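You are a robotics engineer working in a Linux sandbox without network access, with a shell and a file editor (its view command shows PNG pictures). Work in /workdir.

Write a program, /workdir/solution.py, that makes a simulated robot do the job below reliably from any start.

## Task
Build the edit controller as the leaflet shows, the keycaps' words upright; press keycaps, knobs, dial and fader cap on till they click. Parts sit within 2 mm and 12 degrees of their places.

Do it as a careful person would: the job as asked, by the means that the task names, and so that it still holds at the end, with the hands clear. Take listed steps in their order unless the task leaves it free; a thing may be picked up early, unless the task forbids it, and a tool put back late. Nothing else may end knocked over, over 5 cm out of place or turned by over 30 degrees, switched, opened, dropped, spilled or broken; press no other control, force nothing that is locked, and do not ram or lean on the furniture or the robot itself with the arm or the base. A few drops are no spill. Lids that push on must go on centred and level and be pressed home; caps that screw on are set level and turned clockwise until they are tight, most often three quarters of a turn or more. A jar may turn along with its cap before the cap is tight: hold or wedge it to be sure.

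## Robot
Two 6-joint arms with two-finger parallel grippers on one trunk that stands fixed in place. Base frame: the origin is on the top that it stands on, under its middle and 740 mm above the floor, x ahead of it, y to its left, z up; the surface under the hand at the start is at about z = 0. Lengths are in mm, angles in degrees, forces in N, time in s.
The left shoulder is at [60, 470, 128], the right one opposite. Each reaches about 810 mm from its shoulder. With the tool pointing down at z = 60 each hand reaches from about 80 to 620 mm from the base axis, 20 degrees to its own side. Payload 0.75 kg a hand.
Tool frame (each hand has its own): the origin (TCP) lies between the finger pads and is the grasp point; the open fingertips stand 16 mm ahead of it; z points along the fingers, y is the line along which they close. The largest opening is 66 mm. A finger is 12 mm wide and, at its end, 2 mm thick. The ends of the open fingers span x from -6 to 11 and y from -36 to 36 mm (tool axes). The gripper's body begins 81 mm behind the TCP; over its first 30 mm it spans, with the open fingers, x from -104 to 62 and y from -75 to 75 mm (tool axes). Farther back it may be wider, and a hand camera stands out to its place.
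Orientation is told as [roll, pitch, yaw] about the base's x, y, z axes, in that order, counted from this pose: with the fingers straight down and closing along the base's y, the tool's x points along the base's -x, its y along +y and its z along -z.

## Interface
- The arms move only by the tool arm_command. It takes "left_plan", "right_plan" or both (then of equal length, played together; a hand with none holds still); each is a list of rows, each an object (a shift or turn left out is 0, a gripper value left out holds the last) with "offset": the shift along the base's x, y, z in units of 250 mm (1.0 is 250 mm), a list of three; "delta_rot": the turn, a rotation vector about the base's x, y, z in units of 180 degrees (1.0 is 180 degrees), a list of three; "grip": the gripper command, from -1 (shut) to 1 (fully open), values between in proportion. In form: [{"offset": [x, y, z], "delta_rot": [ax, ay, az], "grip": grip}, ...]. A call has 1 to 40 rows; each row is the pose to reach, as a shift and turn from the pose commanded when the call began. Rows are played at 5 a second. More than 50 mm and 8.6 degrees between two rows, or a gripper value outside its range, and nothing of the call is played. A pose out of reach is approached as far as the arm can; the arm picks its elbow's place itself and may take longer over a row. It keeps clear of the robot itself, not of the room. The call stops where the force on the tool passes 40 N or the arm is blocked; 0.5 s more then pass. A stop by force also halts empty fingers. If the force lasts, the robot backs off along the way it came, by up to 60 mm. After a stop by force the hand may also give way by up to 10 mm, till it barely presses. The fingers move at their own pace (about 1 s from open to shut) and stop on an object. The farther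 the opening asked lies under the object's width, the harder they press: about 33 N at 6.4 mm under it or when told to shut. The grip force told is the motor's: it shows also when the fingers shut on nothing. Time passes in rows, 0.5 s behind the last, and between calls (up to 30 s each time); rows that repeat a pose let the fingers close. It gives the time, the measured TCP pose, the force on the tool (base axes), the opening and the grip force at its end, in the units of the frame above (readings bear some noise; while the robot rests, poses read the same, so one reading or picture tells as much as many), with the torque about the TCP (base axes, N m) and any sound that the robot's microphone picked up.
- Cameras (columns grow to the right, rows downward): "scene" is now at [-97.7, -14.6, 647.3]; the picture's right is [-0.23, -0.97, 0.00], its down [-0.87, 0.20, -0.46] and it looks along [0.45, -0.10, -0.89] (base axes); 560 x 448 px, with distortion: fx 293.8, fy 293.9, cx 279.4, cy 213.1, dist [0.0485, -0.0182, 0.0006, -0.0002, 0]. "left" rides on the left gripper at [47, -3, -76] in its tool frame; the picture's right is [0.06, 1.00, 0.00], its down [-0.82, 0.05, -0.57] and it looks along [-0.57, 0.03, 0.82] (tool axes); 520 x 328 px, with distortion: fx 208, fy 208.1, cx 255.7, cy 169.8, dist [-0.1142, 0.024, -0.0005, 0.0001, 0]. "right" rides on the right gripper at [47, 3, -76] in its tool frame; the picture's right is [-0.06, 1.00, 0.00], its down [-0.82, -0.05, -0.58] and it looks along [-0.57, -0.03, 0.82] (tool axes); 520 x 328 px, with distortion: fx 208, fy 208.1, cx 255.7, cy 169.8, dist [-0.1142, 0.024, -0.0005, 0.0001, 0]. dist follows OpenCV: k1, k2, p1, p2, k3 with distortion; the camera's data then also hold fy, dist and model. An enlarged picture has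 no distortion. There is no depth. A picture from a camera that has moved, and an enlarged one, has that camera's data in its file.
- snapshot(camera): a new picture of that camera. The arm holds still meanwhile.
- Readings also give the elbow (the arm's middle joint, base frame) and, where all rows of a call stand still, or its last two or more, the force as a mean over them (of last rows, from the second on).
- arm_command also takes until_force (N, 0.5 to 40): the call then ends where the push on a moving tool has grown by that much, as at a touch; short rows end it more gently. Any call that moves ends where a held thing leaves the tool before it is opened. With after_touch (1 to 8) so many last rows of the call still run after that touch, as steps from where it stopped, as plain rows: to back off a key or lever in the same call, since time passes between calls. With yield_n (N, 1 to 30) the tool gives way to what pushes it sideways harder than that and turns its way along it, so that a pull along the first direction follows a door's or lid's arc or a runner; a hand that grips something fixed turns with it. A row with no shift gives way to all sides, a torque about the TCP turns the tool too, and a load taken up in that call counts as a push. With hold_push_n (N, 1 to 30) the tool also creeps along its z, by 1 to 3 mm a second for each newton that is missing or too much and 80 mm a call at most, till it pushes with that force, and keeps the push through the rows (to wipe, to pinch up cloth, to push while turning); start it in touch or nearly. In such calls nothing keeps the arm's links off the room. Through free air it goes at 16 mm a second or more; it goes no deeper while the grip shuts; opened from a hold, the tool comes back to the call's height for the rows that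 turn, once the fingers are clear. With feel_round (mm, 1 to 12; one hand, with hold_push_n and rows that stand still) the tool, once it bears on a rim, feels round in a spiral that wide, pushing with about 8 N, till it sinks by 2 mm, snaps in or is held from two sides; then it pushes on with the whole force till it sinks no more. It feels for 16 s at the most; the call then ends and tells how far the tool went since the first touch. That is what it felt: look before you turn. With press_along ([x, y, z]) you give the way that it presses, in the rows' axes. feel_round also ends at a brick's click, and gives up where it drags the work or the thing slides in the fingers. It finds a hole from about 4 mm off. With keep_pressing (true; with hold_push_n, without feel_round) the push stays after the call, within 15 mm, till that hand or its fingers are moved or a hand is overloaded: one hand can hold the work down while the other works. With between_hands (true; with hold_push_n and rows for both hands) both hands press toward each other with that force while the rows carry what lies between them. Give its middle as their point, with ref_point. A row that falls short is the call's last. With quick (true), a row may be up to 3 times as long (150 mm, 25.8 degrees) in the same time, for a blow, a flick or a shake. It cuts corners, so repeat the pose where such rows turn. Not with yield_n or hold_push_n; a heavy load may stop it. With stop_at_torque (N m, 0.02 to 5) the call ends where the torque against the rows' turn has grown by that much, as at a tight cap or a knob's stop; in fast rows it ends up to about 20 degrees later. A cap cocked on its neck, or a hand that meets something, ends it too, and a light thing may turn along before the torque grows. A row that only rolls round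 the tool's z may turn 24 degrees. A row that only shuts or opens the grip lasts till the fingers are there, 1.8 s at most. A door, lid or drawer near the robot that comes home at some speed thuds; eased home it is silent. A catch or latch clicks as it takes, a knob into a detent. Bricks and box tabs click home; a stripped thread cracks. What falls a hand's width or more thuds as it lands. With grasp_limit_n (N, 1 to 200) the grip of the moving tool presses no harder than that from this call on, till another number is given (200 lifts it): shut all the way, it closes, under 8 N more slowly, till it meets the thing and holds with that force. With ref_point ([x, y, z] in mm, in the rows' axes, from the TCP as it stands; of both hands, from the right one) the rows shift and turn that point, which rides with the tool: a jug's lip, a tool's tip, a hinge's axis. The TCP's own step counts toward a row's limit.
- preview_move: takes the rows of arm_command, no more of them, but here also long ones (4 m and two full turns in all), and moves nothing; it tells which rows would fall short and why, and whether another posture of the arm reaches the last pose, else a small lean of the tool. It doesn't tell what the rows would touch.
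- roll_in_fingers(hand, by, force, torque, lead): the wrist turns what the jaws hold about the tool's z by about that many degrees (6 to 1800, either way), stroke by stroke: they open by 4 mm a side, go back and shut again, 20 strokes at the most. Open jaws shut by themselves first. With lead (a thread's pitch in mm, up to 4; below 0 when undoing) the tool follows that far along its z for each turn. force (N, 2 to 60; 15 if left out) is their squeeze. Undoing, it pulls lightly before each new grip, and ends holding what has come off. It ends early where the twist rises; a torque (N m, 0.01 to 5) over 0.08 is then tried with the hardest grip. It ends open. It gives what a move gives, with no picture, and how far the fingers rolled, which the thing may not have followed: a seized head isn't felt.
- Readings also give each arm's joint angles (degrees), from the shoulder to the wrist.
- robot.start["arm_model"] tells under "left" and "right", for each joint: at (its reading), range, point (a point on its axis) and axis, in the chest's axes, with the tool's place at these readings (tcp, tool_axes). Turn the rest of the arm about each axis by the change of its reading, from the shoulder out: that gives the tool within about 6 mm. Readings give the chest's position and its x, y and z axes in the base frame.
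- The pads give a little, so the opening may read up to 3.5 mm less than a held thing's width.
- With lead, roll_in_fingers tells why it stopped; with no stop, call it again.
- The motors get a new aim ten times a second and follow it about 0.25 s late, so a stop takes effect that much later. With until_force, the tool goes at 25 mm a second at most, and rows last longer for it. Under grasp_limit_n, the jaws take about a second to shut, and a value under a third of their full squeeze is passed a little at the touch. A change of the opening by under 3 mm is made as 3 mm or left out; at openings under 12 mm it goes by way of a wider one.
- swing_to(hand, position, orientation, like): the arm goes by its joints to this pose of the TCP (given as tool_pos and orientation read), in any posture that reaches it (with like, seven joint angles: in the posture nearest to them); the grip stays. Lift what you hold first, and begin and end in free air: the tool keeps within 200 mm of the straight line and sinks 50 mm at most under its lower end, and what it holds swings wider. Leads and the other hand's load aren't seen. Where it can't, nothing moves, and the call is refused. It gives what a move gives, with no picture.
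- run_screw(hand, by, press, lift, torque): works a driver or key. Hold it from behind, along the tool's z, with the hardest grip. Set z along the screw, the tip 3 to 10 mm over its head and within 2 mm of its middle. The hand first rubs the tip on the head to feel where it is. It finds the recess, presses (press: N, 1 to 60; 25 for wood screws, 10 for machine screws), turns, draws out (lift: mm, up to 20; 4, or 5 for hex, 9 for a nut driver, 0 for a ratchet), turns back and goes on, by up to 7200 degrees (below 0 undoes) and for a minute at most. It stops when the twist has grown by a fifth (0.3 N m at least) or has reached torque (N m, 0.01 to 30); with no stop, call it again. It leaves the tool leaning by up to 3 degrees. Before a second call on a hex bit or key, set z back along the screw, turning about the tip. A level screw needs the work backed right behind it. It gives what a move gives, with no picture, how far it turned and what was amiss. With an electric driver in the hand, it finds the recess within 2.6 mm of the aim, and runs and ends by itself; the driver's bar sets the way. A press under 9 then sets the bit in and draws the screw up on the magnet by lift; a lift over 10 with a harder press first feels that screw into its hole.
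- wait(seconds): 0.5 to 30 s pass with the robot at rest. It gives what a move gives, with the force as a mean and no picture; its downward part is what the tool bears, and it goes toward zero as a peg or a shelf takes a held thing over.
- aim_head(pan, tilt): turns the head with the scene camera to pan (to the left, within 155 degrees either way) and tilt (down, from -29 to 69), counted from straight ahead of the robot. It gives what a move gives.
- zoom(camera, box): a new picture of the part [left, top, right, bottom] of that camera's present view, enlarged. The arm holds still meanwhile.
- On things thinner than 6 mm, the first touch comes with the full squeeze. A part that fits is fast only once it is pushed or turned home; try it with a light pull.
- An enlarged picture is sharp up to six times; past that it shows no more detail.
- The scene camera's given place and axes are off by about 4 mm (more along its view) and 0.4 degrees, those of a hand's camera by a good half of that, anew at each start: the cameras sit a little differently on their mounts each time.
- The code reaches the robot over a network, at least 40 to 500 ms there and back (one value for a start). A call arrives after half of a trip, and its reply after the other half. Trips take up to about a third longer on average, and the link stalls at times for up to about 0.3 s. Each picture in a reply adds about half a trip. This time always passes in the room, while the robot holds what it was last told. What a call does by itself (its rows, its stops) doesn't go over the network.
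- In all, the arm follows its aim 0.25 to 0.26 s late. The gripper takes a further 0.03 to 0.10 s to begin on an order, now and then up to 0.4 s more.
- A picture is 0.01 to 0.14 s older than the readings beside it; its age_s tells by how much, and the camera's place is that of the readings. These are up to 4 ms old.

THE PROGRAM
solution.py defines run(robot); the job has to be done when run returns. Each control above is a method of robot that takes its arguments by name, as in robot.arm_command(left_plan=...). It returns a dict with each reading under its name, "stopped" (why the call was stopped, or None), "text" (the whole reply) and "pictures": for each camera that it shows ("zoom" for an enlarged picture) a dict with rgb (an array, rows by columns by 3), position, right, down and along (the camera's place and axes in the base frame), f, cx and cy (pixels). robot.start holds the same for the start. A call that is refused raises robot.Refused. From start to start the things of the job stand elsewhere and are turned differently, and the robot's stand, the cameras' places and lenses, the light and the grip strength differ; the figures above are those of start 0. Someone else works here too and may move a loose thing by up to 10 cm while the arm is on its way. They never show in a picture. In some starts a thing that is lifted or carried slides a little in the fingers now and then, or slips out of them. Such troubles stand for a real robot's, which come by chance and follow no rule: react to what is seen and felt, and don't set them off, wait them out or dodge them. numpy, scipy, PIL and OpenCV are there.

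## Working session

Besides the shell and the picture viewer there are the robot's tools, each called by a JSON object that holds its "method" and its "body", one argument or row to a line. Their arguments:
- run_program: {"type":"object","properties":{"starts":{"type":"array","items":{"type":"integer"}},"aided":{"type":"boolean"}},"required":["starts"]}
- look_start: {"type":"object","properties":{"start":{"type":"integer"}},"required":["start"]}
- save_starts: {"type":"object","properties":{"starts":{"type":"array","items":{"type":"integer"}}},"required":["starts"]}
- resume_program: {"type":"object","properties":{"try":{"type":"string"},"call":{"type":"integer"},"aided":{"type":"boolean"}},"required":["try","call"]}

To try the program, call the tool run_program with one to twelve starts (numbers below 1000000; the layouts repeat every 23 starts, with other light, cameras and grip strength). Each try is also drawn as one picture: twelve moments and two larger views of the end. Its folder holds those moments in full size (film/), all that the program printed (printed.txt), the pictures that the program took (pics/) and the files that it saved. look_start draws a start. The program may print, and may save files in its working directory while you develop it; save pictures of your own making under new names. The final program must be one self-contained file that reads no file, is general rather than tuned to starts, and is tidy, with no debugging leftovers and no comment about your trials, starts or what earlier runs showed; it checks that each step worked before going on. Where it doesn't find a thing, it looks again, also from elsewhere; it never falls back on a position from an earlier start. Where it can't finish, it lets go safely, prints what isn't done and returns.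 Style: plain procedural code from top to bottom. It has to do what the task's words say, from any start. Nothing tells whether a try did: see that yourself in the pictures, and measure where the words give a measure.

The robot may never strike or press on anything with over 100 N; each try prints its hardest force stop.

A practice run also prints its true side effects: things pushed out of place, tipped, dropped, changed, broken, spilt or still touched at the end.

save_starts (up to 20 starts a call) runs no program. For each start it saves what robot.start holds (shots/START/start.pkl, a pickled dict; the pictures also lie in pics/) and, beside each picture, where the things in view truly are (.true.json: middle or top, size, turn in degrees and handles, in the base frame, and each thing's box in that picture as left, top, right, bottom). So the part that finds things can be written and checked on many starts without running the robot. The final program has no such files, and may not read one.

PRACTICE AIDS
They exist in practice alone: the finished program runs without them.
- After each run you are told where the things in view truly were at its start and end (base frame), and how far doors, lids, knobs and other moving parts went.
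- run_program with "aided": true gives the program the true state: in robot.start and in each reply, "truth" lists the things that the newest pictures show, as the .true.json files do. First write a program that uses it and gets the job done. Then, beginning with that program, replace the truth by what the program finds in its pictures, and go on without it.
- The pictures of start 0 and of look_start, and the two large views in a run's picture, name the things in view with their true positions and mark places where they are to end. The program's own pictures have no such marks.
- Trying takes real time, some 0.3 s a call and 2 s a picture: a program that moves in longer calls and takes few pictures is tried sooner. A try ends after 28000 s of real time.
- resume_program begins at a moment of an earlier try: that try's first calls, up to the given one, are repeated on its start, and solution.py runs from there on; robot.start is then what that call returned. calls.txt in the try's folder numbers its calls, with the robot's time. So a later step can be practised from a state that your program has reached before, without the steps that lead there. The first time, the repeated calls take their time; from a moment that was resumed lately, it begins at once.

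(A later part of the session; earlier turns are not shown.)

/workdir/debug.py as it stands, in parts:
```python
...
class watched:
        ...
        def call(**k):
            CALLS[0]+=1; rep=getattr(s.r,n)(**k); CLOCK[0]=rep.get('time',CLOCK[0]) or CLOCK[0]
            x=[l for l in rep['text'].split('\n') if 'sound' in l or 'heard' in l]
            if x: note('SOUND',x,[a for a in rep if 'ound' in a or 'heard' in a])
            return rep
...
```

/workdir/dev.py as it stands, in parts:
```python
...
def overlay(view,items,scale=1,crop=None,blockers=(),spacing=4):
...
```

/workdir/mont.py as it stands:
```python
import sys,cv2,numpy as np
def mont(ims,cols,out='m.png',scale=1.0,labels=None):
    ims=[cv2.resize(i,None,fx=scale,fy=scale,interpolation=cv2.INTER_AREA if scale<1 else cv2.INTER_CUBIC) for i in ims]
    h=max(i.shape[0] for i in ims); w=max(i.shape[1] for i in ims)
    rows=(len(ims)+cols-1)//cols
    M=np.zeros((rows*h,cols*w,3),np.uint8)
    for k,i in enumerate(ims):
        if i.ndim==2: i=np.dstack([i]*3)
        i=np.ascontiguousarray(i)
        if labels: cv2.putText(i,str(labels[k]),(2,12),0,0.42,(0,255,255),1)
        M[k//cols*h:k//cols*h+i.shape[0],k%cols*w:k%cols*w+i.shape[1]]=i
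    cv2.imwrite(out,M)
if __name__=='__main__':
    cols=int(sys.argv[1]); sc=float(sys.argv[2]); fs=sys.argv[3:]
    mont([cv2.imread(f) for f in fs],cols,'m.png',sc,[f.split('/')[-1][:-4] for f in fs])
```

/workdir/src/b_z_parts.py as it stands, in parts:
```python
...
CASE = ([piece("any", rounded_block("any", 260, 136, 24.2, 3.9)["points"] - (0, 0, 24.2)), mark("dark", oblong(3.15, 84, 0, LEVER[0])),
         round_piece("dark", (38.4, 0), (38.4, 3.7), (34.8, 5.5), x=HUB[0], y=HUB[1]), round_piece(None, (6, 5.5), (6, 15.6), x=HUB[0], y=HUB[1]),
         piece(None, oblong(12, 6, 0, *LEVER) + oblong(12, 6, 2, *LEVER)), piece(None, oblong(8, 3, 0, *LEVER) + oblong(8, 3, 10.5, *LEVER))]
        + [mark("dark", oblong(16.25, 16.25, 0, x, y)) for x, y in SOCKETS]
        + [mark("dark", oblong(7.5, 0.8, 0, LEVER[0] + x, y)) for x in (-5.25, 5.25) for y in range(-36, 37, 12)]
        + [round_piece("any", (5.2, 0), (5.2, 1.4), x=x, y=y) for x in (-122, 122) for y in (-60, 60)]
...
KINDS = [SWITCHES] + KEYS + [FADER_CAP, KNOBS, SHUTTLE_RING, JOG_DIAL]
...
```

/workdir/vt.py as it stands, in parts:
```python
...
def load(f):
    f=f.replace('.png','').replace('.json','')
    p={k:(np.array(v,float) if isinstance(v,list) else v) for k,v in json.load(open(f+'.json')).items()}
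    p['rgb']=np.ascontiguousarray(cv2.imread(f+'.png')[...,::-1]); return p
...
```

```bash
cd /workdir && cat src/g_parts.py src/h_faces.py; cat lg.sh debug.py
```

```text
# ---------------------------------------------------------------- finding the parts

def firm_solids(cell):
    """The head's pole with its foot, the table, the board, the case, and what is mounted on that."""
    fixed = np.array([prism(115, 0, 0, 25), prism(70, 0, 0, 700), prism(4000, 4000, -200, 0), prism(*BOARD_SIZE, -BOARD_HEIGHT, 0) @ inv(cell.board)])
    return np.vstack([fixed, CASE_SOLID @ inv(cell.case)] + [step.kind.solid @ inv(cell.case @ step.seat) for step in cell.done])


def clearance(points, solids):
    """How far each point is at least from these solids; below zero inside them."""
    return (solids[..., :3] @ points.T + solids[..., 3:]).max(1).min(0, initial=1000)


def middle(part):
    return apply(part.pose, part.kind.middle)


def come_to_rest(solids, view, kind, pose):
    """Slides a part along the line of sight to where it rests on one of the solids, past those that it only brushes."""
    centre = apply(pose, kind.middle)
    sight = unit(centre - view["camera"][:3, 3])
    rates = (solids[..., :3] @ sight)[..., None] + 1e-9
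    crossings = -(solids[..., :3] @ apply(pose, kind.skin).T + solids[..., 3:]) / rates
    enter, leave = np.where(rates < 0, crossings, -np.inf).max(1), np.where(rates > 0, crossings, np.inf).min(1)
    first, last = np.where(enter < leave, enter, np.inf).min(1), np.where(enter < leave, leave, -np.inf).max(1)
    touches = [k for k in np.argsort(first) if first[k] < np.inf and not ((first < first[k] - 1) & (last > first[k])).any()]
    borne = [k for k in touches if (solids[k, :8] @ np.r_[centre + first[k] * sight, 1]).max() < 1]
    return moved(pose, sight * first[(borne + touches)[0]]) if touches else pose


def leads(view, kind, scale):
    """Where a part of this kind may be: pixels, each with the point of the part that would show there. scale is in pixels a mm."""
    shrink = min(1.0, 1 / scale)
    rgb = cv2.resize(view["rgb"], None, fx=shrink, fy=shrink, interpolation=cv2.INTER_AREA)
    signs = [(kind.colour, kind.size[:2].mean() / 3, kind.size[2] * (1 if kind is JOG_DIAL else 0.65))]
    if kind is SWITCHES:
        signs = [("brown", 3.5, 21), ("light", 5, 13)]
    found = []
    for colour, radius, height in signs:
        if colour in HUES:
            like = likeness(rgb, colour)
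        else:
            like = np.log(rgb.min(-1) + 30) if colour == "light" else -np.log(rgb.max(-1) + 30)
        radius *= scale * shrink
        blob = cv2.GaussianBlur(like, (0, 0), radius) - cv2.GaussianBlur(like, (0, 0), 2 * radius)
        rows, columns = np.nonzero((blob == cv2.dilate(blob, np.ones((2 * int(radius) + 3,) * 2))) & (blob > 0.04))
        order = np.argsort(-blob[rows, columns])[:kind.count + (4 if colour in HUES else 14)]
        found += [((np.array([columns[k], rows[k]]) + 0.5) / shrink - 0.5, height * UP) for k in order]
    return found


def attitudes(kind):
    """The ways a part can be turned, in groups: upright, lying or upside down, and leaning."""
    spins = np.arange(0, 360 / kind.sides, 15) if kind.sides else [0]
    yaws = np.arange(0, 360 if kind is SWITCHES else 180, 15)
    lying = [rz(yaw) @ rx(90) @ rz(spin) for yaw in yaws for spin in ((0, 90) if kind.sides == 2 else (0,))]
    upturned = [rz(spin) @ rx(180) for spin in spins] if kind in (FADER_CAP, JOG_DIAL) else []
    tilts = (22, 45, 68, 112, 135) if kind in (SWITCHES, FADER_CAP) else (22, 45, 68)
    leaning = [rz(yaw) @ rx(tilt) @ rz(spin - yaw) for tilt in tilts for yaw in np.arange(0, 360, 45 if tilt == 22 else 30) for spin in spins[::2]]
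    return [rz(spin) for spin in spins], (lying if kind is not SHUTTLE_RING else []) + upturned, leaning


def about_middle(pose, kind, spread):
    """Turns a covariance in the room's axes, about a part's middle, into one for twists of its pose."""
    change = np.kron(np.eye(2), pose[:3, :3].T)
    change[:3, 3:] = np.radians(np.cross(np.eye(3), kind.middle)) @ pose[:3, :3].T
    return change @ spread @ change.T


def refine(solids, view, kind, pose, leaning, blockers):
    """Fits a resting part more closely; unless it leans, it only slides and turns on its support."""
    scale = view["f"] / norm(pose[:3, 3] - view["camera"][:3, 3])
    score = 0.0
    for widths in (np.array([1.2, 0.8, 0.6]) * scale, np.maximum(np.array([0.5, 0.35]) * scale, 0.8)):
        pose = come_to_rest(solids, view, kind, pose)
        spread = np.diag(np.square([3, 3, 2, 8, 8, 8] if leaning else [3, 3, 0.3, 0.2, 0.2, 8]))
        pose, score, _ = fit(view, kind.shape, pose, about_middle(pose, kind, spread), blockers, 0, widths, 1.3 * scale)
    return pose, score * ramp(len(outline(view, kind.shape, pose, blockers, scale)[0]) / kind.size.max(), 0.8, 2)


def locate(cell, view, kind, pixel, point, groups):
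    """The best pose for a part of this kind, of which this point shows at this pixel, and how well it fits."""
    blockers, solids = view["blockers"] + [(CASE[:1], cell.case)], firm_solids(cell)[2:]
    near = (solids[..., :3] @ on_level(view, pixel, 45) + solids[..., 3]).max(1) < 45
    solids, best = solids[near | (np.arange(len(solids)) < 2)], (None, 0.0)
    for group in groups:
        tries = []
        for axes in attitudes(kind)[group]:
            pose = come_to_rest(solids, view, kind, frame(axes, on_level(view, pixel, 30) - axes @ point))
            scale = view["f"] / norm(pose[:3, 3] - view["camera"][:3, 3])
            places, normals, materials = outline(view, kind.shape, pose, blockers, 2.2 * scale)
            if len(places) >= 10:
                pixels = project(view, apply(pose, places))
                offset, strength = best_shift(view, pixels, normals, materials, max(int(kind.size.max() / 4 * scale), 2), max(int(scale / 1.5), 1))
                tries.append((strength, moved(pose, view["camera"][:3, :2] @ offset / scale)))
        for _, pose in sorted(tries, key=lambda one: -one[0])[:2 + 2 * group]:
            pose, score = refine(solids, view, kind, pose, group == 2, blockers)
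            score += 0.1 * ramp(read_faces(view, kind, pose)[2], 0.5, 0.7) * bool(kind.word) - 0.04 * group
            if score > best[1]:
                best = pose, score
        if best[1] > (0.92 if kind.word else 0.8):
            break
    return best


def missing(cell, kind):
    """How many parts of a kind are neither mounted, nor held, nor known to lie somewhere."""
    return kind.count - sum(one.kind is kind for one in cell.done + cell.parts + [arm.held for arm in cell.arms if arm.held])


def find_parts(cell, view, kinds):
    """Adds the missing parts of these kinds that show in a view to the loose parts."""
    eye = view["camera"][:3, 3]
    scale = view["f"] / norm(eye - (cell.board[:3, 3] if eye[2] > 400 else on_level(view, np.array(view["rgb"].shape[1::-1]) / 2, 20)))
    taken = [(step.kind, cell.case @ step.seat) for step in cell.done] + [(part.kind, part.pose) for part in cell.parts]
    open_leads = [(kind, pixel, point, (None, 0.0)) for kind in kinds if missing(cell, kind) for pixel, point in leads(view, kind, scale)]
    for group, least in ((0, 0.78), (1, 0.7), (2, 0.55)):
        hulls = [piece(None, apply(pose, kind.points)) for kind, pose in taken] + [piece(None, circle(115, 0) + circle(115, 25))]
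        tried = []
        for kind, pixel, point, best in open_leads:
            place = on_level(view, pixel[None], 0)
            behind = apply(inv(cell.board), place[0])[0] > BOARD_SIZE[0] / 2 + 35
            if missing(cell, kind) and ray(view, pixel)[2] < -0.3 and not covered(place, eye, hulls)[0] and not (behind and group):
                pose, score = locate(cell, view, kind, pixel, point, (group,))
                if pose is not None and any(norm(apply(pose, kind.middle) - spot) < 15 for spot in cell.empty):
                    score = score * (score > 0.8)
                tried.append((kind, pixel, point, max(best, (pose, score - 0.1 * behind), key=lambda r: r[1])))
        open_leads = sorted(tried, key=lambda lead: -lead[3][1])
        for kind, _, _, (pose, score) in open_leads:
            if score > least and missing(cell, kind) and all(norm(apply(pose, kind.middle) - apply(there, other.middle))
                                                             > 0.4 * (kind.size.min() + other.size.min()) + 2 for other, there in taken):
                pose, certain, _ = read_faces(view, kind, pose)
                cell.parts.append(Record(kind=kind, pose=pose, known=certain and abs(pose[2, 2]) > 0.99 and score > 0.78, looks=[], seen_close=False))
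                note("part", kind.name, score, middle(cell.parts[-1]), angle_between(pose[:3, 2], UP), certain)  #D
                taken.append((kind, pose))


def mounted_shapes(cell):
    return [(step.kind.shape, step.seat) for step in cell.done]


def head_view(cell):
    """Looks over the table with the arms out of the way, and notes where the case is. Returns the view, or None without a case."""
    for arm in cell.arms:
        park(arm)
    picture = wide_picture(cell.robot)
    if cell.board is None:
        view = as_view(picture)
        case, score = find_case(view, [])
        if score < 0.6:
            return None
        board = find_board(view, case)[0]
        cell.board = frame(rz(turn_vector(board)[2]), (board[0, 3], board[1, 3], BOARD_HEIGHT))
        cell.eye, cell.white = cell.board @ inv(board) @ view["camera"], case_colour(view, case)
    view = as_view(picture, cell.eye, cell.white)
    case, score = find_case(view, mounted_shapes(cell), cell.case)
    note("survey", score, untwist(case), untwist(cell.board), view=view, pose=case, board=cell.board)  #D
    if score < 0.6:
        return None
    cell.case = case
    return view


def take_stock(cell, view):
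    """Checks that what only rests on the case is still there, and finds the loose parts anew, but for those just seen from close by."""
    for step in list(cell.done):
        if not step.clicks and not any(other.clicks and norm((other.seat - step.seat)[:2, 3]) < 1 for other in cell.done):
            others = [(other.kind.shape, cell.case @ other.seat) for other in cell.done if other is not step]
            score = fit(view, step.kind.shape, cell.case @ step.seat, [0.7, 0.7, 0.7, 1, 1, 2], others, 0, (2, 1.5, 1, 1), 2.5)[1]
            note("still", step.kind.name, score)  #D
            if score < 0.45:
                cell.done.remove(step)
    cell.parts = [part for part in cell.parts if part.seen_close]
    find_parts(cell, view, KINDS)


def survey(cell):
    view = head_view(cell)
    if view is not None:
        take_stock(cell, view)




# ---------------------------------------------------------------- telling top from bottom, and reading the words

def face_drawing(kind, top):
    """What a part's top or underside shows, brighter or darker than the rest, at four pixels a mm."""
    drawing = np.zeros((56, 76) if kind.word else (28, 56) if kind.sides else (44, 44), np.float32)
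    y, x = (np.indices(drawing.shape) - (np.array(drawing.shape)[:, None, None] - 1) / 2) / 4
    if not top:
        drawing[np.hypot(x, y) < 3.2 if not kind.sides else (np.abs(x) < 3.3) & (np.abs(y) < (3.3 if kind.word else 1.7))] = -1
    elif kind is FADER_CAP:
        drawing[np.abs(y) < 0.8] = 1
    elif kind.word:
        ink = cv2.putText(np.zeros((200, 600), np.uint8), kind.word, (30, 150), cv2.FONT_HERSHEY_SIMPLEX, 5, 255, 20 if len(kind.word) > 3 else 25)
        left, up, width, height = cv2.boundingRect(ink)
        across, high = {2: (38, 26), 3: (68, 24), 4: (68, 18)}[len(kind.word)]
        ink = cv2.resize(ink[up:up + height, left:left + width], (across, high), interpolation=cv2.INTER_AREA) / 255
        drawing[28 - high // 2:28 + high // 2, 38 - across // 2:38 + across // 2] = ink if kind.colour in ("green", "red", "blue") else -ink
    return drawing


def face_match(view, kind, pose):
    """How well the face that is turned to the camera matches its drawing, and how squarely it is seen."""
    eye = apply(inv(pose), view["camera"][:3, 3]) - kind.middle
    top = eye[2] > 0
    drawing = face_drawing(kind, top)
    rows, columns = (np.indices(np.add(drawing.shape, 12)) - (np.array(drawing.shape)[:, None, None] + 11) / 2) / 4
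    points = np.stack([columns, rows * (-1 if top else 1), np.full(rows.shape, kind.size[2] * top)], -1)
    patch = sample(view["rgb"], project(view, apply(pose, points)))
    patch = np.log((patch.min(-1) if drawing.max() > 0 else patch.mean(-1)) + 10)
    patch, drawing = [cv2.GaussianBlur(one, (0, 0), 1.3) - cv2.GaussianBlur(one, (0, 0), 12) for one in (patch, drawing)]
    squareness = abs(unit(eye - np.sign(eye[2]) * kind.middle)[2]) * (abs(eye[2]) > kind.middle[2])
    if not drawing.any():
        return None, squareness
    contrast = cv2.matchTemplate(patch, drawing, cv2.TM_CCOEFF).max() / (drawing ** 2).sum()
    return cv2.matchTemplate(patch, drawing, cv2.TM_CCOEFF_NORMED).max() * ramp(contrast, 0.03, 0.15), squareness


def read_faces(view, kind, pose):
    """Turns a pose, which fits a part's outline, so that it fits its marks too. Also tells whether that is certain, and the match."""
    if kind in (SWITCHES, SHUTTLE_RING, JOG_DIAL):
        return pose, True, 0.0
    centre = shift(*kind.middle)
    options = [pose @ centre @ frame(rx(flip) @ rz(spin)) @ inv(centre) for flip in (0, 180) for spin in ((0, 90, 180, 270) if kind.word else (0,))]
    matches, squareness = zip(*[face_match(view, kind, option) for option in options])
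    matches = np.array([0.5 if match is None else match for match in matches])
    best = matches.argmax()
    rivals = matches[np.abs(matches - matches[best]) > 1e-3]
    return options[best], bool(squareness[0] > 0.45 and matches[best] > 0.45 and matches[best] - rivals.max(initial=0) > 0.08), matches[best]
#!/bin/bash
# lg.sh run start from to [drop-regex]
awk -v a=$3 -v b=$4 '$1>=a && $1<=b' runs/$1_start$2/log.txt | grep -v " cal \| part ${5:+\|$5}" | sed -E 's/\["(left|right) joints allow[^"]*",? ?/[/; s/\[\]$//; s/-0\. /0 /g; s/0\. /0 /g; s/ +/ /g' | cut -c1-150
import pickle,time
np.set_printoptions(precision=1,suppress=True,linewidth=200)
CALLS=[0]; CLOCK=[0.0]; LOG=[]; OUT=open('log.txt','w')
def note(tag,*a,**k):
    f=lambda x:f'{x:.2f}' if isinstance(x,(float,np.floating)) else str(x).replace('  ',' ').replace('[ ','[')
    line=f'{CALLS[0]} {CLOCK[0]:.0f}s {tag} '+' '.join(map(f,a))
    OUT.write(line+'\n'); OUT.flush()
    if tag in('END','FAIL'): print(line)
    if 'view' in k: k['view']={x:y for x,y in k['view'].items() if x not in('rgb','blockers')}
    if k: LOG.append(dict(k,tag=tag,args=a,call=CALLS[0])); pickle.dump(LOG,open('log.pkl','wb'))
def heard(arm):
    return [l for l in arm.reply['text'].split('\n') if not l.startswith(('left_','right_','chest','head','time','stops so'))] or ''
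class watched:
    def __init__(s,r): s.r=r; s.start=r.start
    def __getattr__(s,n):
        def call(**k):
            CALLS[0]+=1; rep=getattr(s.r,n)(**k); CLOCK[0]=rep.get('time',CLOCK[0]) or CLOCK[0]
            x=[l for l in rep['text'].split('\n') if 'sound' in l or 'heard' in l]
            if x: note('SOUND',x,[a for a in rep if 'ound' in a or 'heard' in a])
            return rep
        return call
_run=run
def run(robot):
    try: _run(robot)
    except Exception as e:
        import traceback; OUT.write('99999 0s CRASH '+traceback.format_exc()); OUT.flush(); raise SystemExit('CRASH '+repr(e)[:100])
```

```bash
cd /workdir && ls runs | tail -12; ./lg.sh 018 14 150 999 " case \| SOUND\| hold \| press \|CREEP" | head -150
```

```text
017_start19
017_start21
017_start4
017_start8
018_start0
018_start10
018_start12
018_start14
018_start19
018_start21
018_start4
018_start8
150 242s set on switch 0 [0.2 -2.9 8.6] [1.8 -2.4 7.4 -0.7 -0.1 -0.3] [-1.2 0.6 8.4]
156 252s set on switch 1 [0.1 0.1 2.8] [0.3 -0.3 4.3 -0.9 0 -0.3] [0.3 -1.5 2.1]
162 259s after switch 0.77 [-1.3 0.5 0.6 0.3 4.7 -1. ]
162 259s inspect switch left 0.01
164 263s see switch 0.80 [-0.4 -0.9 2.6 -0.2 -0.2 -0.5]
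164 263s locate 2 0.77 [-0.7 -1.7 0.8 -0.1 0.1 -0.4]
164 263s MOVE switch left 0.94 [260.4 201.3 44.7] 0.00 34.00 None
166 270s see switch 0.82 [0.1 1. 0.2 0.2 0 -0.1]
168 274s closed in [-0.1 0 0.5] [1.2 -0.1 2.5]
169 275s shut 16.70 18.00
175 286s set on switch 0 [0.6 -2.6 8.5] [1.3 -2.4 7.7 -0.7 -0.2 -0.3] [-1.4 -0.2 9.3]
181 297s set on switch 1 [0 0 2.5] [0.3 -0.3 4.1 -0.8 -0.1 -0.3] [1. -1.9 2.7]
187 306s after switch 0.79 [-0.2 0.6 0.3 0.2 -0.1 0.1]
187 306s inspect switch left 1.88
189 311s see switch 0.84 [-0.1 3.1 -1.5 1.8 -0.7 -0.8]
189 311s MOVE switch left 6.42 [133.8 138.3 19.9] 40.00 34.00 [115. 160 0.]
191 315s see switch 0.81 [-0.4 -1.3 1.7 -2.1 0.6 0.7]
193 319s closed in [0.1 -1.1 -0.1] [0.2 -1.7 2.2]
194 320s shut 16.70 18.00
197 331s set down [4.4 -2.6 2.5] [-0.6 0 5. ]
201 336s see switch 0.80 [0.8 0.6 1.4 0.1 0.1 0.2]
201 336s MOVE switch left 1.01 [123.1 154.1 28.4] -0.00 34.00 None
204 343s see switch 0.88 [-0.5 1.3 1.2 0.2 0.1 -0.4]
206 347s closed in [0.3 -0.2 0.6] [0.6 -1. 2.6]
207 348s shut 16.70 18.00
213 359s set on switch 0 [2.4 0.7 7.6] [1. 1.3 4.8 0.1 -0.3 -0.1] [0.6 -2.6 9.6]
219 369s set on switch 1 [0.3 0 2.5] [0.8 0.3 4.2 0.2 -0.7 -0.1] [-0.2 -1.6 1.8]
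225 378s after switch 0.78 [-0.4 -0.2 0.2 0 0.1 0.2]
225 378s MOVE IN keycap right 0.14 [330.1 -157.3 36. ] 0.00 40.00 None
229 387s see IN keycap 0.75 [0.9 -1.8 2.5 0 0 -0.1]
229 387s faces True 0.90 0.00
231 391s closed in [0.7 0.6 -0.3] [0.8 0.1 2. ]
232 393s shut 23.20 24.00
235 398s faces True 0.84 0.00
238 405s set on IN keycap 0 [-2.7 -2.9 7. ] [-2.7 -1.8 6.4 -0.1 0.8 -0.1] [-1. 1.7 8. ]
240 409s faces True 0.85 0.00
243 416s set on IN keycap 1 [0.9 -0.4 2.2] [0.5 0 3.1 0 0.6 0.1] [0.4 2.8 5.7]
249 425s after IN keycap 0.74 [-1.5 1. -5.3 -0.8 6. 0.1]
249 425s TROUBLE False
264 432s survey 0.92 [170.2 -52.4 37.7 8.1 -7.5 -92.5] [283.8 -45.8 15. 0 0 -0.2]
264 432s still switch 0.37
264 432s still switch 0.72
264 432s still switch 0.69
264 432s still switch 0.73
264 432s still switch 0.78
264 432s still switch 0.75
264 432s MOVE IN keycap left 0.35 [206.4 46.8 66.3] -0.00 40.00 [115. 145. 0.]
266 473s see IN keycap 0.66 [1.1 -4.6 9.3 0.8 0.1 0.4]
266 473s locate 1 0.96 [2.3 -3.9 11.2 3.6 -14.5 88.8]
266 473s faces True 0.88 90.00
266 473s MOVE IN keycap left 0.26 [194. 43.3 77.3] -4.90 40.00 [115. 145. 0.]
268 478s see IN keycap 0.97 [-0.2 -0.9 0.2 -1.3 3. 0.9]
268 478s faces True 0.88 0.00
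270 482s closed in [0.8 0.5 0 ] [-0.2 -0.8 1.6]
271 484s shut 23.20 24.00
275 494s set down [0.8 -2.7 1.7] [-0.4 0.9 3.4]
279 499s see IN keycap 0.82 [0.3 0.6 0.6 -0.2 0 -0.3]
279 499s faces True 0.90 0.00
282 507s search switch [340 -80 10.]
284 520s search switch [130 -80 10.]
285 520s inspect switch right 0.19
287 534s see switch 0.58 [1.4 1.2 5.3 -1.2 4.6 -3.7]
287 534s locate 2 0.46 [-5.1 0.6 1.4 -0.9 19.7 -7.2]
287 534s inspect switch left 5.03
290 547s see switch 0.17 [-0.5 0.1 8.3 -0.9 -3.1 0.2]
290 547s locate 2 0.40 [-11.6 -8.6 26.3 -127.2 56. -47.9]
290 547s EMPTY switch [197.8 46.1 49.5]
304 555s survey 0.89 [170.2 -52.4 37.7 8. -7.5 -92.5] [283.8 -45.8 15. 0 0 -0.2]
304 555s still switch 0.73
304 555s still switch 0.71
304 555s still switch 0.70
304 555s still switch 0.77
304 555s still switch 0.74
305 596s search switch [340 -80 10.]
307 611s search switch [130 -80 10.]
310 630s search switch [340 80 10.]
312 646s search switch [130 80 10.]
313 646s inspect switch left 0.01
315 661s see switch 0.48 [-4.5 5. 3. -0.5 7.6 12. ]
315 661s locate 2 0.29 [-4.5 4.9 3.9 1.9 -9.8 7.8]
315 661s inspect switch right 2.74
318 673s see switch 0.30 [6.7 -5.3 -3.6 3.5 -13.8 9.8]
318 673s locate 2 0.38 [54.7 -1.9 21.9 6.9 3.2 1.6]
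318 673s EMPTY switch [222.7 72.1 59.8]
332 680s survey 0.89 [170.2 -52.4 37.7 8. -7.5 -92.5] [283.8 -45.8 15. 0 0 -0.2]
332 680s still switch 0.72
332 680s still switch 0.73
332 680s still switch 0.69
332 680s still switch 0.77
332 680s still switch 0.74
333 719s search switch [340 -80 10.]
335 732s search switch [130 -80 10.]
336 732s inspect switch right 0.10
338 746s see switch 0.20 [-10.7 -1.8 10.3 4.1 12.9 2.4]
338 746s locate 1 0.32 [-0.7 -2.7 25.1 147.3 48. -60.1]
338 746s inspect switch right 4.27
340 751s see switch 0.25 [6.9 -1. 11.9 -2.7 0.3 -2.4]
340 751s locate 2 0.37 [-24.1 2.6 -35.1 -95.2 -82.2 50.6]
340 751s EMPTY switch [202.8 -172.3 63.6]
355 761s survey 0.89 [170.2 -52.4 37.6 8. -7.5 -92.5] [283.8 -45.8 15. 0 0 -0.2]
355 761s still switch 0.72
355 761s still switch 0.72
355 761s still switch 0.70
355 761s still switch 0.78
355 761s still switch 0.73
356 800s search switch [340 -80 10.]
358 814s search switch [130 -80 10.]
361 831s search switch [340 80 10.]
363 847s search switch [130 80 10.]
366 864s search switch [340 -240 10.]
368 871s search switch [130 -240 10.]
371 887s search switch [340 240 10.]
373 896s search switch [130 240 10.]
376 911s search switch [340 -400 10.]
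377 911s inspect switch right 0.10
379 920s see switch 0.21 [-0.3 4.7 -5. -0.1 -0.3 10.2]
379 920s locate 1 0.11 [-4.3 -12.1 9.9 -3.5 68.4 123.1]
379 920s inspect switch right 5.51
381 924s see switch 0.24 [-2. 3.4 -9.7 -2.4 -0.3 1.4]
381 924s locate 2 0.38 [17.3 11.4 -5.2 -21.2 31.5 104.3]
381 924s EMPTY switch [252.7 -303.2 26.9]
396 933s survey 0.89 [170.2 -52.4 37.7 8. -7.4 -92.5] [283.8 -45.8 15. 0 0 -0.2]
396 933s still switch 0.72
396 933s still switch 0.72
396 933s still switch 0.71
396 933s still switch 0.77
396 933s still switch 0.74
397 971s search switch [340 -80 10.]
399 984s search switch [130 -80 10.]
402 1002s search switch [340 80 10.]
404 1016s search switch [130 80 10.]
407 1032s search switch [340 -240 10.]
409 1039s search switch [130 -240 10.]
412 1055s search switch [340 240 10.]
414 1063s search switch [130 240 10.]
417 1077s search switch [340 -400 10.]
419 1083s search switch [130 -400 10.]
421 1095s END 5 
```

```bash
cd /workdir && cat dev.py; ./lg.sh 018 14 236 250; ls data/r18/14 | head; ls data/r18/14/pics | sed -n 1,8p; cat src/c_fit.py
```

```text
import glob,json,pickle,sys,time
import numpy as np
np.set_printoptions(precision=2,suppress=True,linewidth=170)
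CALLS=[0]
def note(*a,**k): pass
exec(compile(''.join(open(f).read() for f in sorted(glob.glob('/workdir/src/*.py'))),'all','exec'))
from vt import load,stitch
from mont import mont
def undist(p):
    if 'dist' not in p: return p
    K=np.array([[p['f'],0,p['cx']-.5],[0,p['fy'],p['cy']-.5],[0,0,1]]); k=1.3; h,w=p['rgb'].shape[:2]
    K2=np.array([[p['f']*k,0,w*k/2-.5],[0,p['f']*k,h*k/2-.5],[0,0,1]])
    m=cv2.initUndistortRectifyMap(K,p['dist'],None,K2,(int(w*k),int(h*k)),cv2.CV_32FC1)
    q={a:b for a,b in p.items() if a not in('dist','fy')}; q.update(rgb=cv2.remap(p['rgb'],*m,cv2.INTER_CUBIC),f=p['f']*k,cx=w*k/2,cy=h*k/2); return q
def overlay(view,items,scale=1,crop=None,blockers=(),spacing=4):
    im=np.clip(view['rgb'],0,255).astype(np.uint8)[...,::-1]
    px=[project(view,apply(T,outline(view,sh,T,blockers,spacing)[0])) for sh,T in items]
    o=np.zeros(2,int)
    if crop:
        a=np.vstack(px); c=((a.min(0)+a.max(0))/2 if len(a) else project(view,items[0][1][:3,3])).astype(int); o=np.clip(c-crop//2,0,np.maximum(np.array(im.shape[1::-1])-crop,0)); im=im[o[1]:o[1]+crop,o[0]:o[0]+crop]
    im=cv2.resize(im,None,fx=scale,fy=scale,interpolation=cv2.INTER_CUBIC if scale>=1 else cv2.INTER_AREA)
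    for p in px:
        for u in p: cv2.circle(im,tuple((((u-o+.5)*scale-.5)*16).round().astype(int).tolist()),14,(255,255,0),-1,cv2.LINE_AA,4)
    return im
def truth(s):
    seen={}
    for c in ('scene','left','right'):
        for t in json.load(open(f'/workdir/shots/{s%23}/pics/000_{c}.true.json'))['things']: seen[(t['name'],tuple(t['centre']))]=t
    return list(seen.values())
236 398s CREEP [1.1 1.3 -0.8]
236 398s case 0.75 [0.4 -2.2 1.9 -0.7 -0.2 0.1]
238 405s CREEP [0.9 1. -0.6]
238 405s case 0.78 [0 1.1 0.1 -0.2 -0.3 0 ]
238 405s set on IN keycap 0 [-2.7 -2.9 7. ] [-2.7 -1.8 6.4 -0.1 0.8 -0.1] [-1. 1.7 8. ]
240 409s CREEP [1. 1.5 0.4]
240 409s hold IN keycap 0.87 [0 0 0.1 -0.2 -0.3 0.1]
240 409s faces True 0.85 0.00
241 409s CREEP [1. 1.5 0.7]
241 409s case 0.79 [0.6 0.6 -1.6 0 0 0.1]
243 416s CREEP [0.9 1.2 -0.3]
243 416s case 0.75 [-0.4 0.3 1.1 -0.1 -0.1 0 ]
243 416s set on IN keycap 1 [0.9 -0.4 2.2] [0.5 0 3.1 0 0.6 0.1] [0.4 2.8 5.7]
248 425s CREEP [0.9 1.3 -0.1]
248 425s case 0.77 [-0.5 0.4 0.9 0.6 0.1 -0.1]
249 425s CREEP [0.2 2.1 1.4]
249 425s after IN keycap 0.74 [-1.5 1. -5.3 -0.8 6. 0.1]
249 425s TROUBLE False
calls.txt
film
film.png
log.pkl
log.txt
pics
printed.txt
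solution.py
000_left.json
000_left.png
000_right.json
000_right.png
000_scene.json
000_scene.png
009_scene.json
009_scene.png
# ---------------------------------------------------------------- fitting shapes to pictures

def as_view(picture, camera=None, white=(1, 1, 1)):
    """A picture without distortion, with its colours balanced and its camera's pose."""
    if camera is None:
        camera = frame(np.array([picture["right"], picture["down"], picture["along"]]).T, picture["position"])
        camera[:3, :3] = Rotation.from_matrix(camera[:3, :3]).as_matrix()
    rgb = np.minimum(cv2.GaussianBlur(np.asarray(picture["rgb"], np.float32), (0, 0), 0.7) / np.float32(white), np.float32(255 / max(white)))
    return dict(rgb=rgb, camera=camera, f=picture["f"], centre=np.array([picture["cx"], picture["cy"]]) - 0.5, blockers=[])


def project(view, points):
    local = (np.asarray(points, float) - view["camera"][:3, 3]) @ view["camera"][:3, :3]
    return view["centre"] + view["f"] * local[..., :2] / np.maximum(local[..., 2:], 5)


def ray(view, pixels):
    flat = (np.asarray(pixels, float) - view["centre"]) / view["f"]
    return np.concatenate([flat, np.ones_like(flat[..., :1])], -1) @ view["camera"][:3, :3].T


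def on_level(view, pixels, z):
    """Where the rays through these pixels meet the level plane at height z."""
    rays, eye = ray(view, pixels), view["camera"][:3, 3]
    return eye + rays * (z - eye[2]) / rays[..., 2:]


def inside(view, pixels, margin=3):
    rows, columns = view["rgb"].shape[:2]
    return ((pixels >= margin) & (pixels < (columns - margin, rows - margin))).all(-1)


def sample(image, pixels):
    pixels = np.asarray(pixels, np.float32)
    return cv2.remap(image, pixels[..., 0], pixels[..., 1], cv2.INTER_LINEAR, borderMode=cv2.BORDER_REPLICATE)


def ramp(value, low, high):
    return np.clip((value - low) / (high - low), 0, 1)


def likeness(rgb, material):
    """How much each colour looks like the material, from 0 to 1."""
    hsv = cv2.cvtColor(np.ascontiguousarray(rgb, np.float32).reshape(1, -1, 3), cv2.COLOR_RGB2HSV).reshape(rgb.shape)
    first, last, palest = HUES[material]
    off = np.abs((hsv[..., 0] - (first + last) / 2 + 180) % 360 - 180) - (last - first) / 2
    vivid = hsv[..., 1] * hsv[..., 2] / (np.minimum(hsv[..., 2], 130) + 10)
    like = ramp(off, 5, 0) * ramp(vivid, palest - 0.08, palest + 0.08) * ramp(hsv[..., 2], 18, 34)
    return np.maximum(like, 0.8 * ramp(rgb[..., 1], 215, 235)) if material == "gold" else like


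def covered(points, eye, pieces, margin=-0.05):
    """Which points lie behind one of the pieces, seen from the eye."""
    hit = np.zeros(len(points), bool)
    rays = points - eye
    length = norm(rays, axis=1)
    for one in pieces:
        if "planes" not in one:
            continue
        aim = one["middle"] - eye
        near = np.flatnonzero(aim @ aim - (rays @ aim / length) ** 2 < (one["radius"] + abs(margin)) ** 2)
        if len(near):
            clear = one["planes"][:, :3] @ eye + one["planes"][:, 3] - margin
            rate = rays[near] @ one["planes"][:, :3].T
            cross = -clear / np.where(np.abs(rate) < 1e-9, 1e-9, rate)
            enter = np.where(rate < 0, cross, 0).max(1)
            hit[near] |= enter < np.where(rate >= 0, cross, 1).min(1).clip(max=1)
    return hit


def outline(view, shape, pose, blockers=(), spacing=4.0):
    """Points along the shape's visible contours: their places on the shape, outward normals in the picture, materials."""
    eye = apply(inv(pose), view["camera"][:3, 3])
    places, normals, materials = [np.zeros((0, 3))], [np.zeros((0, 2))], []
    for one in shape:
        if one["material"] is None or ("side" in one and one["side"] * unit(eye - one["points"][0])[2] < 0.25):
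            continue
        world = apply(pose, one["points"])
        if ((world - view["camera"][:3, 3]) @ view["camera"][:3, 2]).min() < 25:
            continue
        pixels = project(view, world)
        order = cv2.convexHull(pixels.astype(np.float32), returnPoints=False).ravel()
        following = np.roll(order, -1)
        sides = pixels[following] - pixels[order]
        lengths = norm(sides, axis=1) + 1e-9
        ends = np.cumsum(lengths)
        count = max(int(ends[-1] / spacing), 6)
        along = (np.arange(count) + 0.5) * ends[-1] / count
        k = np.searchsorted(ends, along)
        share = 1 - (ends[k] - along) / lengths[k]
        points = one["points"][order[k]] * (1 - share[:, None]) + one["points"][following[k]] * share[:, None]
        keep = ~covered(points, eye, [other for other in shape if other is not one])
        if len(one["points"]) <= 12:
            keep &= np.minimum(share, 1 - share) * lengths[k] > 1.5
        places.append(points[keep])
        normals.append((sides[k, ::-1] * (1, -1) / lengths[k, None])[keep])
        materials += [one["material"]] * keep.sum()
    places, normals, materials = np.vstack(places), np.vstack(normals), np.array(materials, str)
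    world = apply(pose, places)
    keep = inside(view, project(view, world))
    for other, other_pose in blockers:
        back = inv(other_pose)
        keep &= ~covered(apply(back, world), apply(back, view["camera"][:3, 3]), other, 1.0)
    return places[keep], normals[keep], materials[keep]


def edge_strength(inner, outer, material):
    """How well the step between two colours suits the border of the material, from 0 to 1."""
    level = (inner + outer).mean(-1) / 2 + 25
    step = norm(inner - outer, axis=-1) / level
    strength = step / (step + 0.15)
    if material in HUES:
        return strength
    brighter = (inner - outer).sum(-1) > 0
    if material == "dark":
        return strength * ~brighter
    return strength * np.where(brighter, 1, 0.6) if material == "light" else strength


def edge_profiles(view, pixels, normals, materials, reach):
    """Along each normal: the strength of the edges that are there, and their exact offsets in pixels."""
    offsets = np.arange(-reach - 3, reach + 4)
    lines = pixels[:, None] + offsets[:, None] * normals[:, None]
    across = normals[:, None, ::-1] * (1, -1)
    colours = sum(sample(view["rgb"], lines + k * across) for k in (-1.2, 0, 1.2)) / 3
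    slope = norm(colours[:, 4:-2] - colours[:, 2:-4], axis=-1)
    before = norm(colours[:, 3:-3] - colours[:, 1:-5], axis=-1)
    after = norm(colours[:, 5:-1] - colours[:, 3:-3], axis=-1)
    exact = offsets[3:-3] + np.clip((after - before) / (2 * np.maximum(2 * slope - before - after, 1e-3)), -0.6, 0.6)
    strength = np.zeros_like(slope)
    for material in set(materials):
        rows = materials == material
        strength[rows] = edge_strength(colours[rows, 2:-4], colours[rows, 4:-2], material)
        if material in HUES:
            like = likeness(colours[rows], material)
            strength[rows] *= 0.2 + 0.8 * np.clip(like[:, :-6] - like[:, 6:], 0, 1)
    return strength * (slope >= before) * (slope > after), exact


def pixel_motion(view, pose, places, normals):
    """How far each contour point moves along its normal for a twist of the pose."""
    local = apply(inv(view["camera"]) @ pose, places)
    rate = np.c_[normals, -(normals * local[:, :2]).sum(1) / local[:, 2]] * view["f"] / local[:, 2:]
    rate = rate @ view["camera"][:3, :3].T @ pose[:3, :3]
    return np.c_[rate, np.radians(np.cross(places, rate))]


def best_shift(view, pixels, normals, materials, reach, stride=1):
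    """The shift in the picture that lays the contour points best on edges, and the mean edge strength there."""
    steps = np.arange(-reach, reach + 1, stride)
    grid = np.stack(np.meshgrid(steps, steps), -1).reshape(-1, 2)
    total = np.zeros(len(grid))
    for material in set(materials):
        rows = materials == material
        spots, half = pixels[rows, None] + grid, normals[rows, None] * max(1.2, stride)
        inner, outer = sample(view["rgb"], spots - half), sample(view["rgb"], spots + half)
        strength = edge_strength(inner, outer, material)
        if material in HUES:
            strength *= 0.2 + 0.8 * np.clip(likeness(inner, material) - likeness(outer, material), 0, 1)
        total += strength.sum(0)
    total *= 1 - 0.05 * norm(grid, axis=1) ** 2 / reach ** 2
    return grid[total.argmax()], total.max() / len(pixels)


def fit(view, shape, guess, doubt, blockers=(), search=0.0, widths=(4, 2.5, 1.5, 1, 0.7), spacing=4.0):
    """Refines a pose by the edges in a picture.

    doubt is the guess's covariance for twists, or its six standard deviations; search is how far off it may be in mm.
    Returns the pose, the share of the contours that was found, and the covariance.
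    """
    trust = inv(np.diag(np.square(doubt)) if np.ndim(doubt) == 1 else doubt)
    pose, score, information = guess, 0.0, trust
    for width in ([0] if search else []) + list(widths):
        places, normals, materials = outline(view, shape, pose, blockers, spacing * (1 if width else 1.7))
        if len(places) < 10:
            return guess, 0.0, inv(trust)
        pixels = project(view, apply(pose, places))
        motion = pixel_motion(view, pose, places, normals)
        so_far = untwist(inv(guess) @ pose)
        if not width:
            distance = norm(apply(pose, places).mean(0) - view["camera"][:3, 3])
            reach = max(int(search * view["f"] / distance), 2)
            stride = reach // 14 + 1
            offset = best_shift(view, pixels, normals, materials, reach, stride)[0]
            if stride > 2:
                offset = offset + best_shift(view, pixels + offset, normals, materials, stride)[0]
            sideways = apply(pose, places).mean(0) - view["camera"][:3, 3]
            pose = moved(pose, view["camera"][:3, :2] @ offset * (sideways @ view["camera"][:3, 2]) / view["f"])
            continue
        strength, exact = edge_profiles(view, pixels, normals, materials, int(2.5 * width + 2))
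        change = np.zeros(6)
        for _ in range(4):
            miss = exact - (motion @ change)[:, None]
            votes = strength ** 2 * np.exp(-0.5 * (miss / width) ** 2)
            chosen = np.arange(len(votes)), votes.argmax(1)
            weight = votes[chosen] / (votes.sum(1) + 0.08) / (0.3 + 0.5 * width ** 2)
            information = trust + motion.T @ (motion * weight[:, None])
            change = np.linalg.solve(information, motion.T @ (weight * exact[chosen]) - trust @ so_far)
        pose = pose @ twist(change)
        score = float((ramp(strength, 0.1, 0.45) * np.exp(-0.5 * (miss / max(width, 1)) ** 2)).max(1).mean())
    return pose, score, inv(information)
```

```bash
cd /workdir && cat > v.py <<'E'
# v.py RUN START tag call[,call..]  -> m.png with overlays
from dev import *
import os
def entries(run,s): return pickle.load(open(f'/workdir/data/r{run}/{s}/log.pkl','rb'))
def vw(run,s,e):
    v=dict(e['view']); d=f'/workdir/data/r{run}/{s}/pics/'
    f=glob.glob(d+f"{v['call']:03d}_*.png")[0]
    rgb=cv2.imread(f)[...,::-1]
    w=v['white']
    v['rgb']=np.minimum(cv2.GaussianBlur(np.asarray(rgb,np.float32),(0,0),0.7)/np.float32(w),np.float32(255/max(w))); v['blockers']=[]
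    return v
KN={k.name:k for k in KINDS}
if __name__=='__main__':
    run,s=sys.argv[1:3]; ims=[]
    calls=[int(c) for c in sys.argv[3].split(',')]
    for e in entries(run,s):
        if e['call'] in calls and 'view' in e and e['tag'] in('after','see','hold','case'):
            v=vw(run,s,e); sh=CASE if e['tag']=='case' else KN[e['args'][0]].shape
            ims.append(overlay(v,[(sh,e['guess'])])); ims.append(overlay(v,[(sh,e['pose'])]))
    cv2.imwrite('m.png',np.vstack([np.hstack(ims[i:i+2]) for i in range(0,len(ims),2)]))
E
python3 v.py 18 14 248,249; for s in 4 10 12 19 21 14 0 8; do echo "== $s"; grep " after " data/r18/$s/log.txt | awk '{$1="";$2="";$3="";print}' | tr '\n' ';' | sed 's/  */ /g; s/keycap //g'; echo; done
```

```text
== 4
 switch 0.76 [-0.8 -0.8 1.5 -0.4 3. 0.3]; switch 0.75 [-1. -0.9 0.4 -0.6 3.1 0.7]; switch 0.72 [-0.8 -0. 0.7 0. 4.6 -0.8]; switch 0.78 [-0.5 0.2 0.8 1.8 0.3 0.6]; switch 0.75 [-0.6 0.8 0.7 3.5 0.2 0.8]; switch 0.79 [-0.4 0.5 0.8 0.4 2.4 -0.8]; IN 0.83 [-0.5 0.3 1.5 -0.5 -0.7 -0.1]; MARK 0.93 [-0.4 0.6 2.2 0.4 0.6 0. ]; OUT 0.96 [-0.6 0.5 1.3 -0.3 0. -0.9]; BACK 0.99 [0.1 0.4 0.9 -0.4 0.5 0. ]; STOP 1.00 [0. 0. 1.3 0.2 -0.2 -0.4]; PLAY 1.00 [-0.2 0.1 1.3 0.1 -0. -0.1]; fader cap 0.92 [0.2 -0.2 1.1 0. -0.2 -0.4]; knob 0.72 [-0.1 0. 0.7 0. 0.8 0.4]; knob 0.73 [-0. 0.2 0.3 0.1 -0.3 0.8]; shuttle ring 0.80 [-0.4 -0.3 -1.7 1. -0.3 -1.2]; jog dial 0.91 [-0.3 -0.2 0.4 0.3 -0.9 -1.1];
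== 10
 switch 0.82 [-0.3 0.5 0.5 0.1 -0.1 0.1]; switch 0.84 [-0.2 0.3 0.2 0.2 0.4 0.1]; switch 0.83 [-0.2 0.2 0.4 0.1 0.4 -0.1]; switch 0.83 [-0.2 0.6 0.2 0.2 0.2 -0.2]; switch 0.84 [-0.2 -0.2 0.8 -0.5 0.2 -0.3]; switch 0.84 [-0.2 -0.1 0.5 -0.4 0.2 -0.1]; IN 0.81 [-0.3 0.1 1.7 -0.1 -0.1 0.2]; MARK 1.00 [-0.4 0.1 1.6 -0. -0.4 -0. ]; OUT 1.00 [-0.2 -0.3 1. -0.2 -0.1 -0.3]; BACK 0.97 [-0.3 -0. 0.4 0.1 0.1 -0. ]; STOP 0.99 [-0. -0.5 2. 0.3 -0.4 0. ]; PLAY 0.99 [0.4 -0.5 1.5 0.1 -0.1 0. ]; fader cap 0.97 [-0.3 0.4 0.5 0.4 0.2 -0.2]; knob 0.67 [0. 0.2 0.9 -0.6 -0.1 0.2]; knob 0.65 [0.5 0.1 1.2 -0.8 0.1 1.1]; shuttle ring 0.84 [0. -0.3 -1.5 0.3 -0.3 1.3]; jog dial 0.91 [0.2 0.3 1.4 -0.3 0.3 0.5];
== 12
 switch 0.80 [-0.8 1. -0. 0.5 1.3 -0.4]; switch 0.82 [-0.2 0.3 0.1 0.3 0.3 -0.1]; switch 0.82 [-0.2 0.3 0.1 0.3 0.2 -0. ]; switch 0.80 [-0.4 0.8 -0.1 0.4 0.3 -0.2]; switch 0.78 [0.7 -0.4 0.4 -1. -0.3 0.5]; switch 0.77 [-0.7 -0.8 0.5 -4.2 0.5 -1. ]; IN 0.96 [-0.6 -0.1 1.6 0.6 -0.9 -0.2]; MARK 0.98 [0.6 -0.1 1.2 0.3 0.7 -0.1]; OUT 0.99 [0.5 -0.6 1.2 0.1 0.2 -0.4]; BACK 0.82 [0.6 -0.4 1.2 0.1 0.5 -0.1]; STOP 0.84 [1.1 -0.8 2.3 0.3 -0.4 0.1]; PLAY 0.98 [0.1 -0.5 1.4 -0. -0.1 -0.2]; fader cap 0.93 [0.2 0.1 1.1 0.1 0.5 -0.3]; knob 0.67 [0.2 -0.3 1. 0. 0.1 -0.8]; knob 0.70 [-0.2 0.4 1.1 -0.4 0. 0.4]; shuttle ring 0.84 [-0.5 -0.1 -1. -0.1 -0.3 -0.2]; jog dial 0.91 [0.3 0. 1.6 -0.1 0.7 2.9];
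== 19
 switch 0.82 [-0. -0.3 1.1 -0.3 -0.2 -0.1]; switch 0.77 [-0.6 -0.8 0.3 -0.2 2.6 0.5]; switch 0.79 [-0.3 0.1 0.8 0.1 1.5 -0.5]; switch 0.80 [0.2 -0.5 0.8 0. 0.2 -0.1]; switch 0.81 [-0.6 -0.1 0.8 0.2 -0.1 -0.2]; switch 0.80 [-0.4 1.2 -4.2 0.5 3.7 -0.9]; switch 0.82 [-0.5 -0.1 0.4 0.1 -0.1 -0.3]; IN 0.87 [0.5 0.7 1. -0.3 0.5 -0.3]; MARK 1.00 [-0.3 0.6 1.8 -0.6 -0.4 -0.3]; OUT 1.00 [-0.1 0.1 1.5 0.1 0. -0.4]; BACK 0.80 [0.3 0.5 1.8 -0.6 0.5 -0.3]; STOP 0.96 [1.1 0.3 2. 0. -0.4 -0.1]; PLAY 1.00 [0.2 0.5 1.6 -0. 0.4 -0.1]; fader cap 0.91 [-0.3 0.3 1.3 0.1 0.1 -0.7]; knob 0.71 [-0. 0. 0.5 -0. 0.3 -0.9]; knob 0.72 [0.2 -0.1 1. -0.1 0.5 -0.3]; shuttle ring 0.82 [-0.1 -0.2 -1.1 0.9 -0.4 0.9]; jog dial 0.92 [0. -0.2 0.6 0.4 0.1 -0.7];
== 21
 switch 0.84 [-0.2 0.6 1. 0.2 0. -0.3]; switch 0.83 [-0.3 0.5 0.5 0.3 -0. -0.1]; switch 0.82 [-0.3 0.3 0.4 0.1 0.2 -0.1]; switch 0.82 [-0.3 0.6 0.8 0.3 -0. -0. ]; switch 0.81 [0.5 0.3 0.3 -0.3 -0.3 -0. ]; switch 0.84 [-0.3 0.6 0.3 0.4 0.2 -0.1]; IN 0.84 [0.3 0.8 1.1 -0.7 0.2 -0.1]; MARK 1.00 [-0. 0.5 0.2 -0.5 -0.1 -0.2]; OUT 0.99 [0.1 0.2 0.1 -0.6 0.2 -0.1]; BACK 0.99 [0.2 -0.6 1.2 0.4 0.7 -0.1]; STOP 0.91 [0.3 -1.1 2.1 -0.6 0. 0.1]; PLAY 0.97 [0.2 0.5 1.1 0.1 0.3 0.1]; fader cap 0.97 [0.3 -0.4 1.6 0.1 -0.3 -0.2]; knob 0.67 [0.1 0.2 0.4 0.1 0.3 0.6]; knob 0.72 [0.1 0.1 0.5 0.3 -0.1 -0.1]; shuttle ring 0.83 [-0.7 -0.4 -2.7 0.4 -0.4 0.1]; shuttle ring 0.84 [1. -0.1 -1.2 -1. -0.1 -1.9]; jog dial 0.90 [-0.2 0.3 0.5 0.1 -0.1 0.6];
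== 14
 switch 0.77 [-1.3 0.4 0.4 0.3 4.3 -0.8]; switch 0.79 [-0.2 0.6 0.1 0.3 -0.2 -0.1]; switch 0.83 [-0.1 -0.4 0.1 -0.3 -0.2 -0. ]; switch 0.77 [-1.3 0.5 0.6 0.3 4.7 -1. ]; switch 0.79 [-0.2 0.6 0.3 0.2 -0.1 0.1]; switch 0.78 [-0.4 -0.2 0.2 -0. 0.1 0.2]; IN 0.74 [-1.5 1. -5.3 -0.8 6. 0.1];
== 0
 switch 0.79 [-0.9 0.5 1. -0. 2.7 -0.5]; switch 0.80 [-0.1 0.3 0.7 0. 0.2 -0. ]; switch 0.76 [-0.7 0.4 0.4 -0.2 3. -0.7]; switch 0.78 [-0.7 -1. 1. -4.3 0.1 -0.9]; switch 0.80 [-0.1 0.3 0.5 0.1 0.1 -0.6]; switch 0.79 [-0.5 -0.7 0.1 -0.5 0.4 -0. ]; IN 0.78 [0.2 0.3 1.5 -0.3 0.3 -0. ]; MARK 0.99 [0.3 0.2 1.5 0.3 0.2 -0.1]; OUT 0.99 [0.4 -0.4 1. 0.2 0.2 -0.2];
== 8
 switch 0.77 [-0.6 0.6 0.5 0.3 0.8 -0.6]; switch 0.78 [-0.4 0.3 0.4 0.4 1. -0.4]; switch 0.72 [-0.4 -0.7 0.1 -3.4 -0.1 -0.9]; switch 0.85 [0.6 -0.4 -0.4 -1. -0.5 0.2]; switch 0.78 [-0.4 0.6 -0.1 0.3 0.7 -0.3]; switch 0.78 [-0.4 -0.3 0.5 -0.5 0. -0.2]; IN 0.87 [0.4 0.4 2.2 -0.7 0.6 0. ]; MARK 0.98 [0.9 -0.1 0.1 0.4 -0.1 0. ]; OUT 0.99 [0.6 -0.4 1.4 -0. 0.3 -0.4];
```

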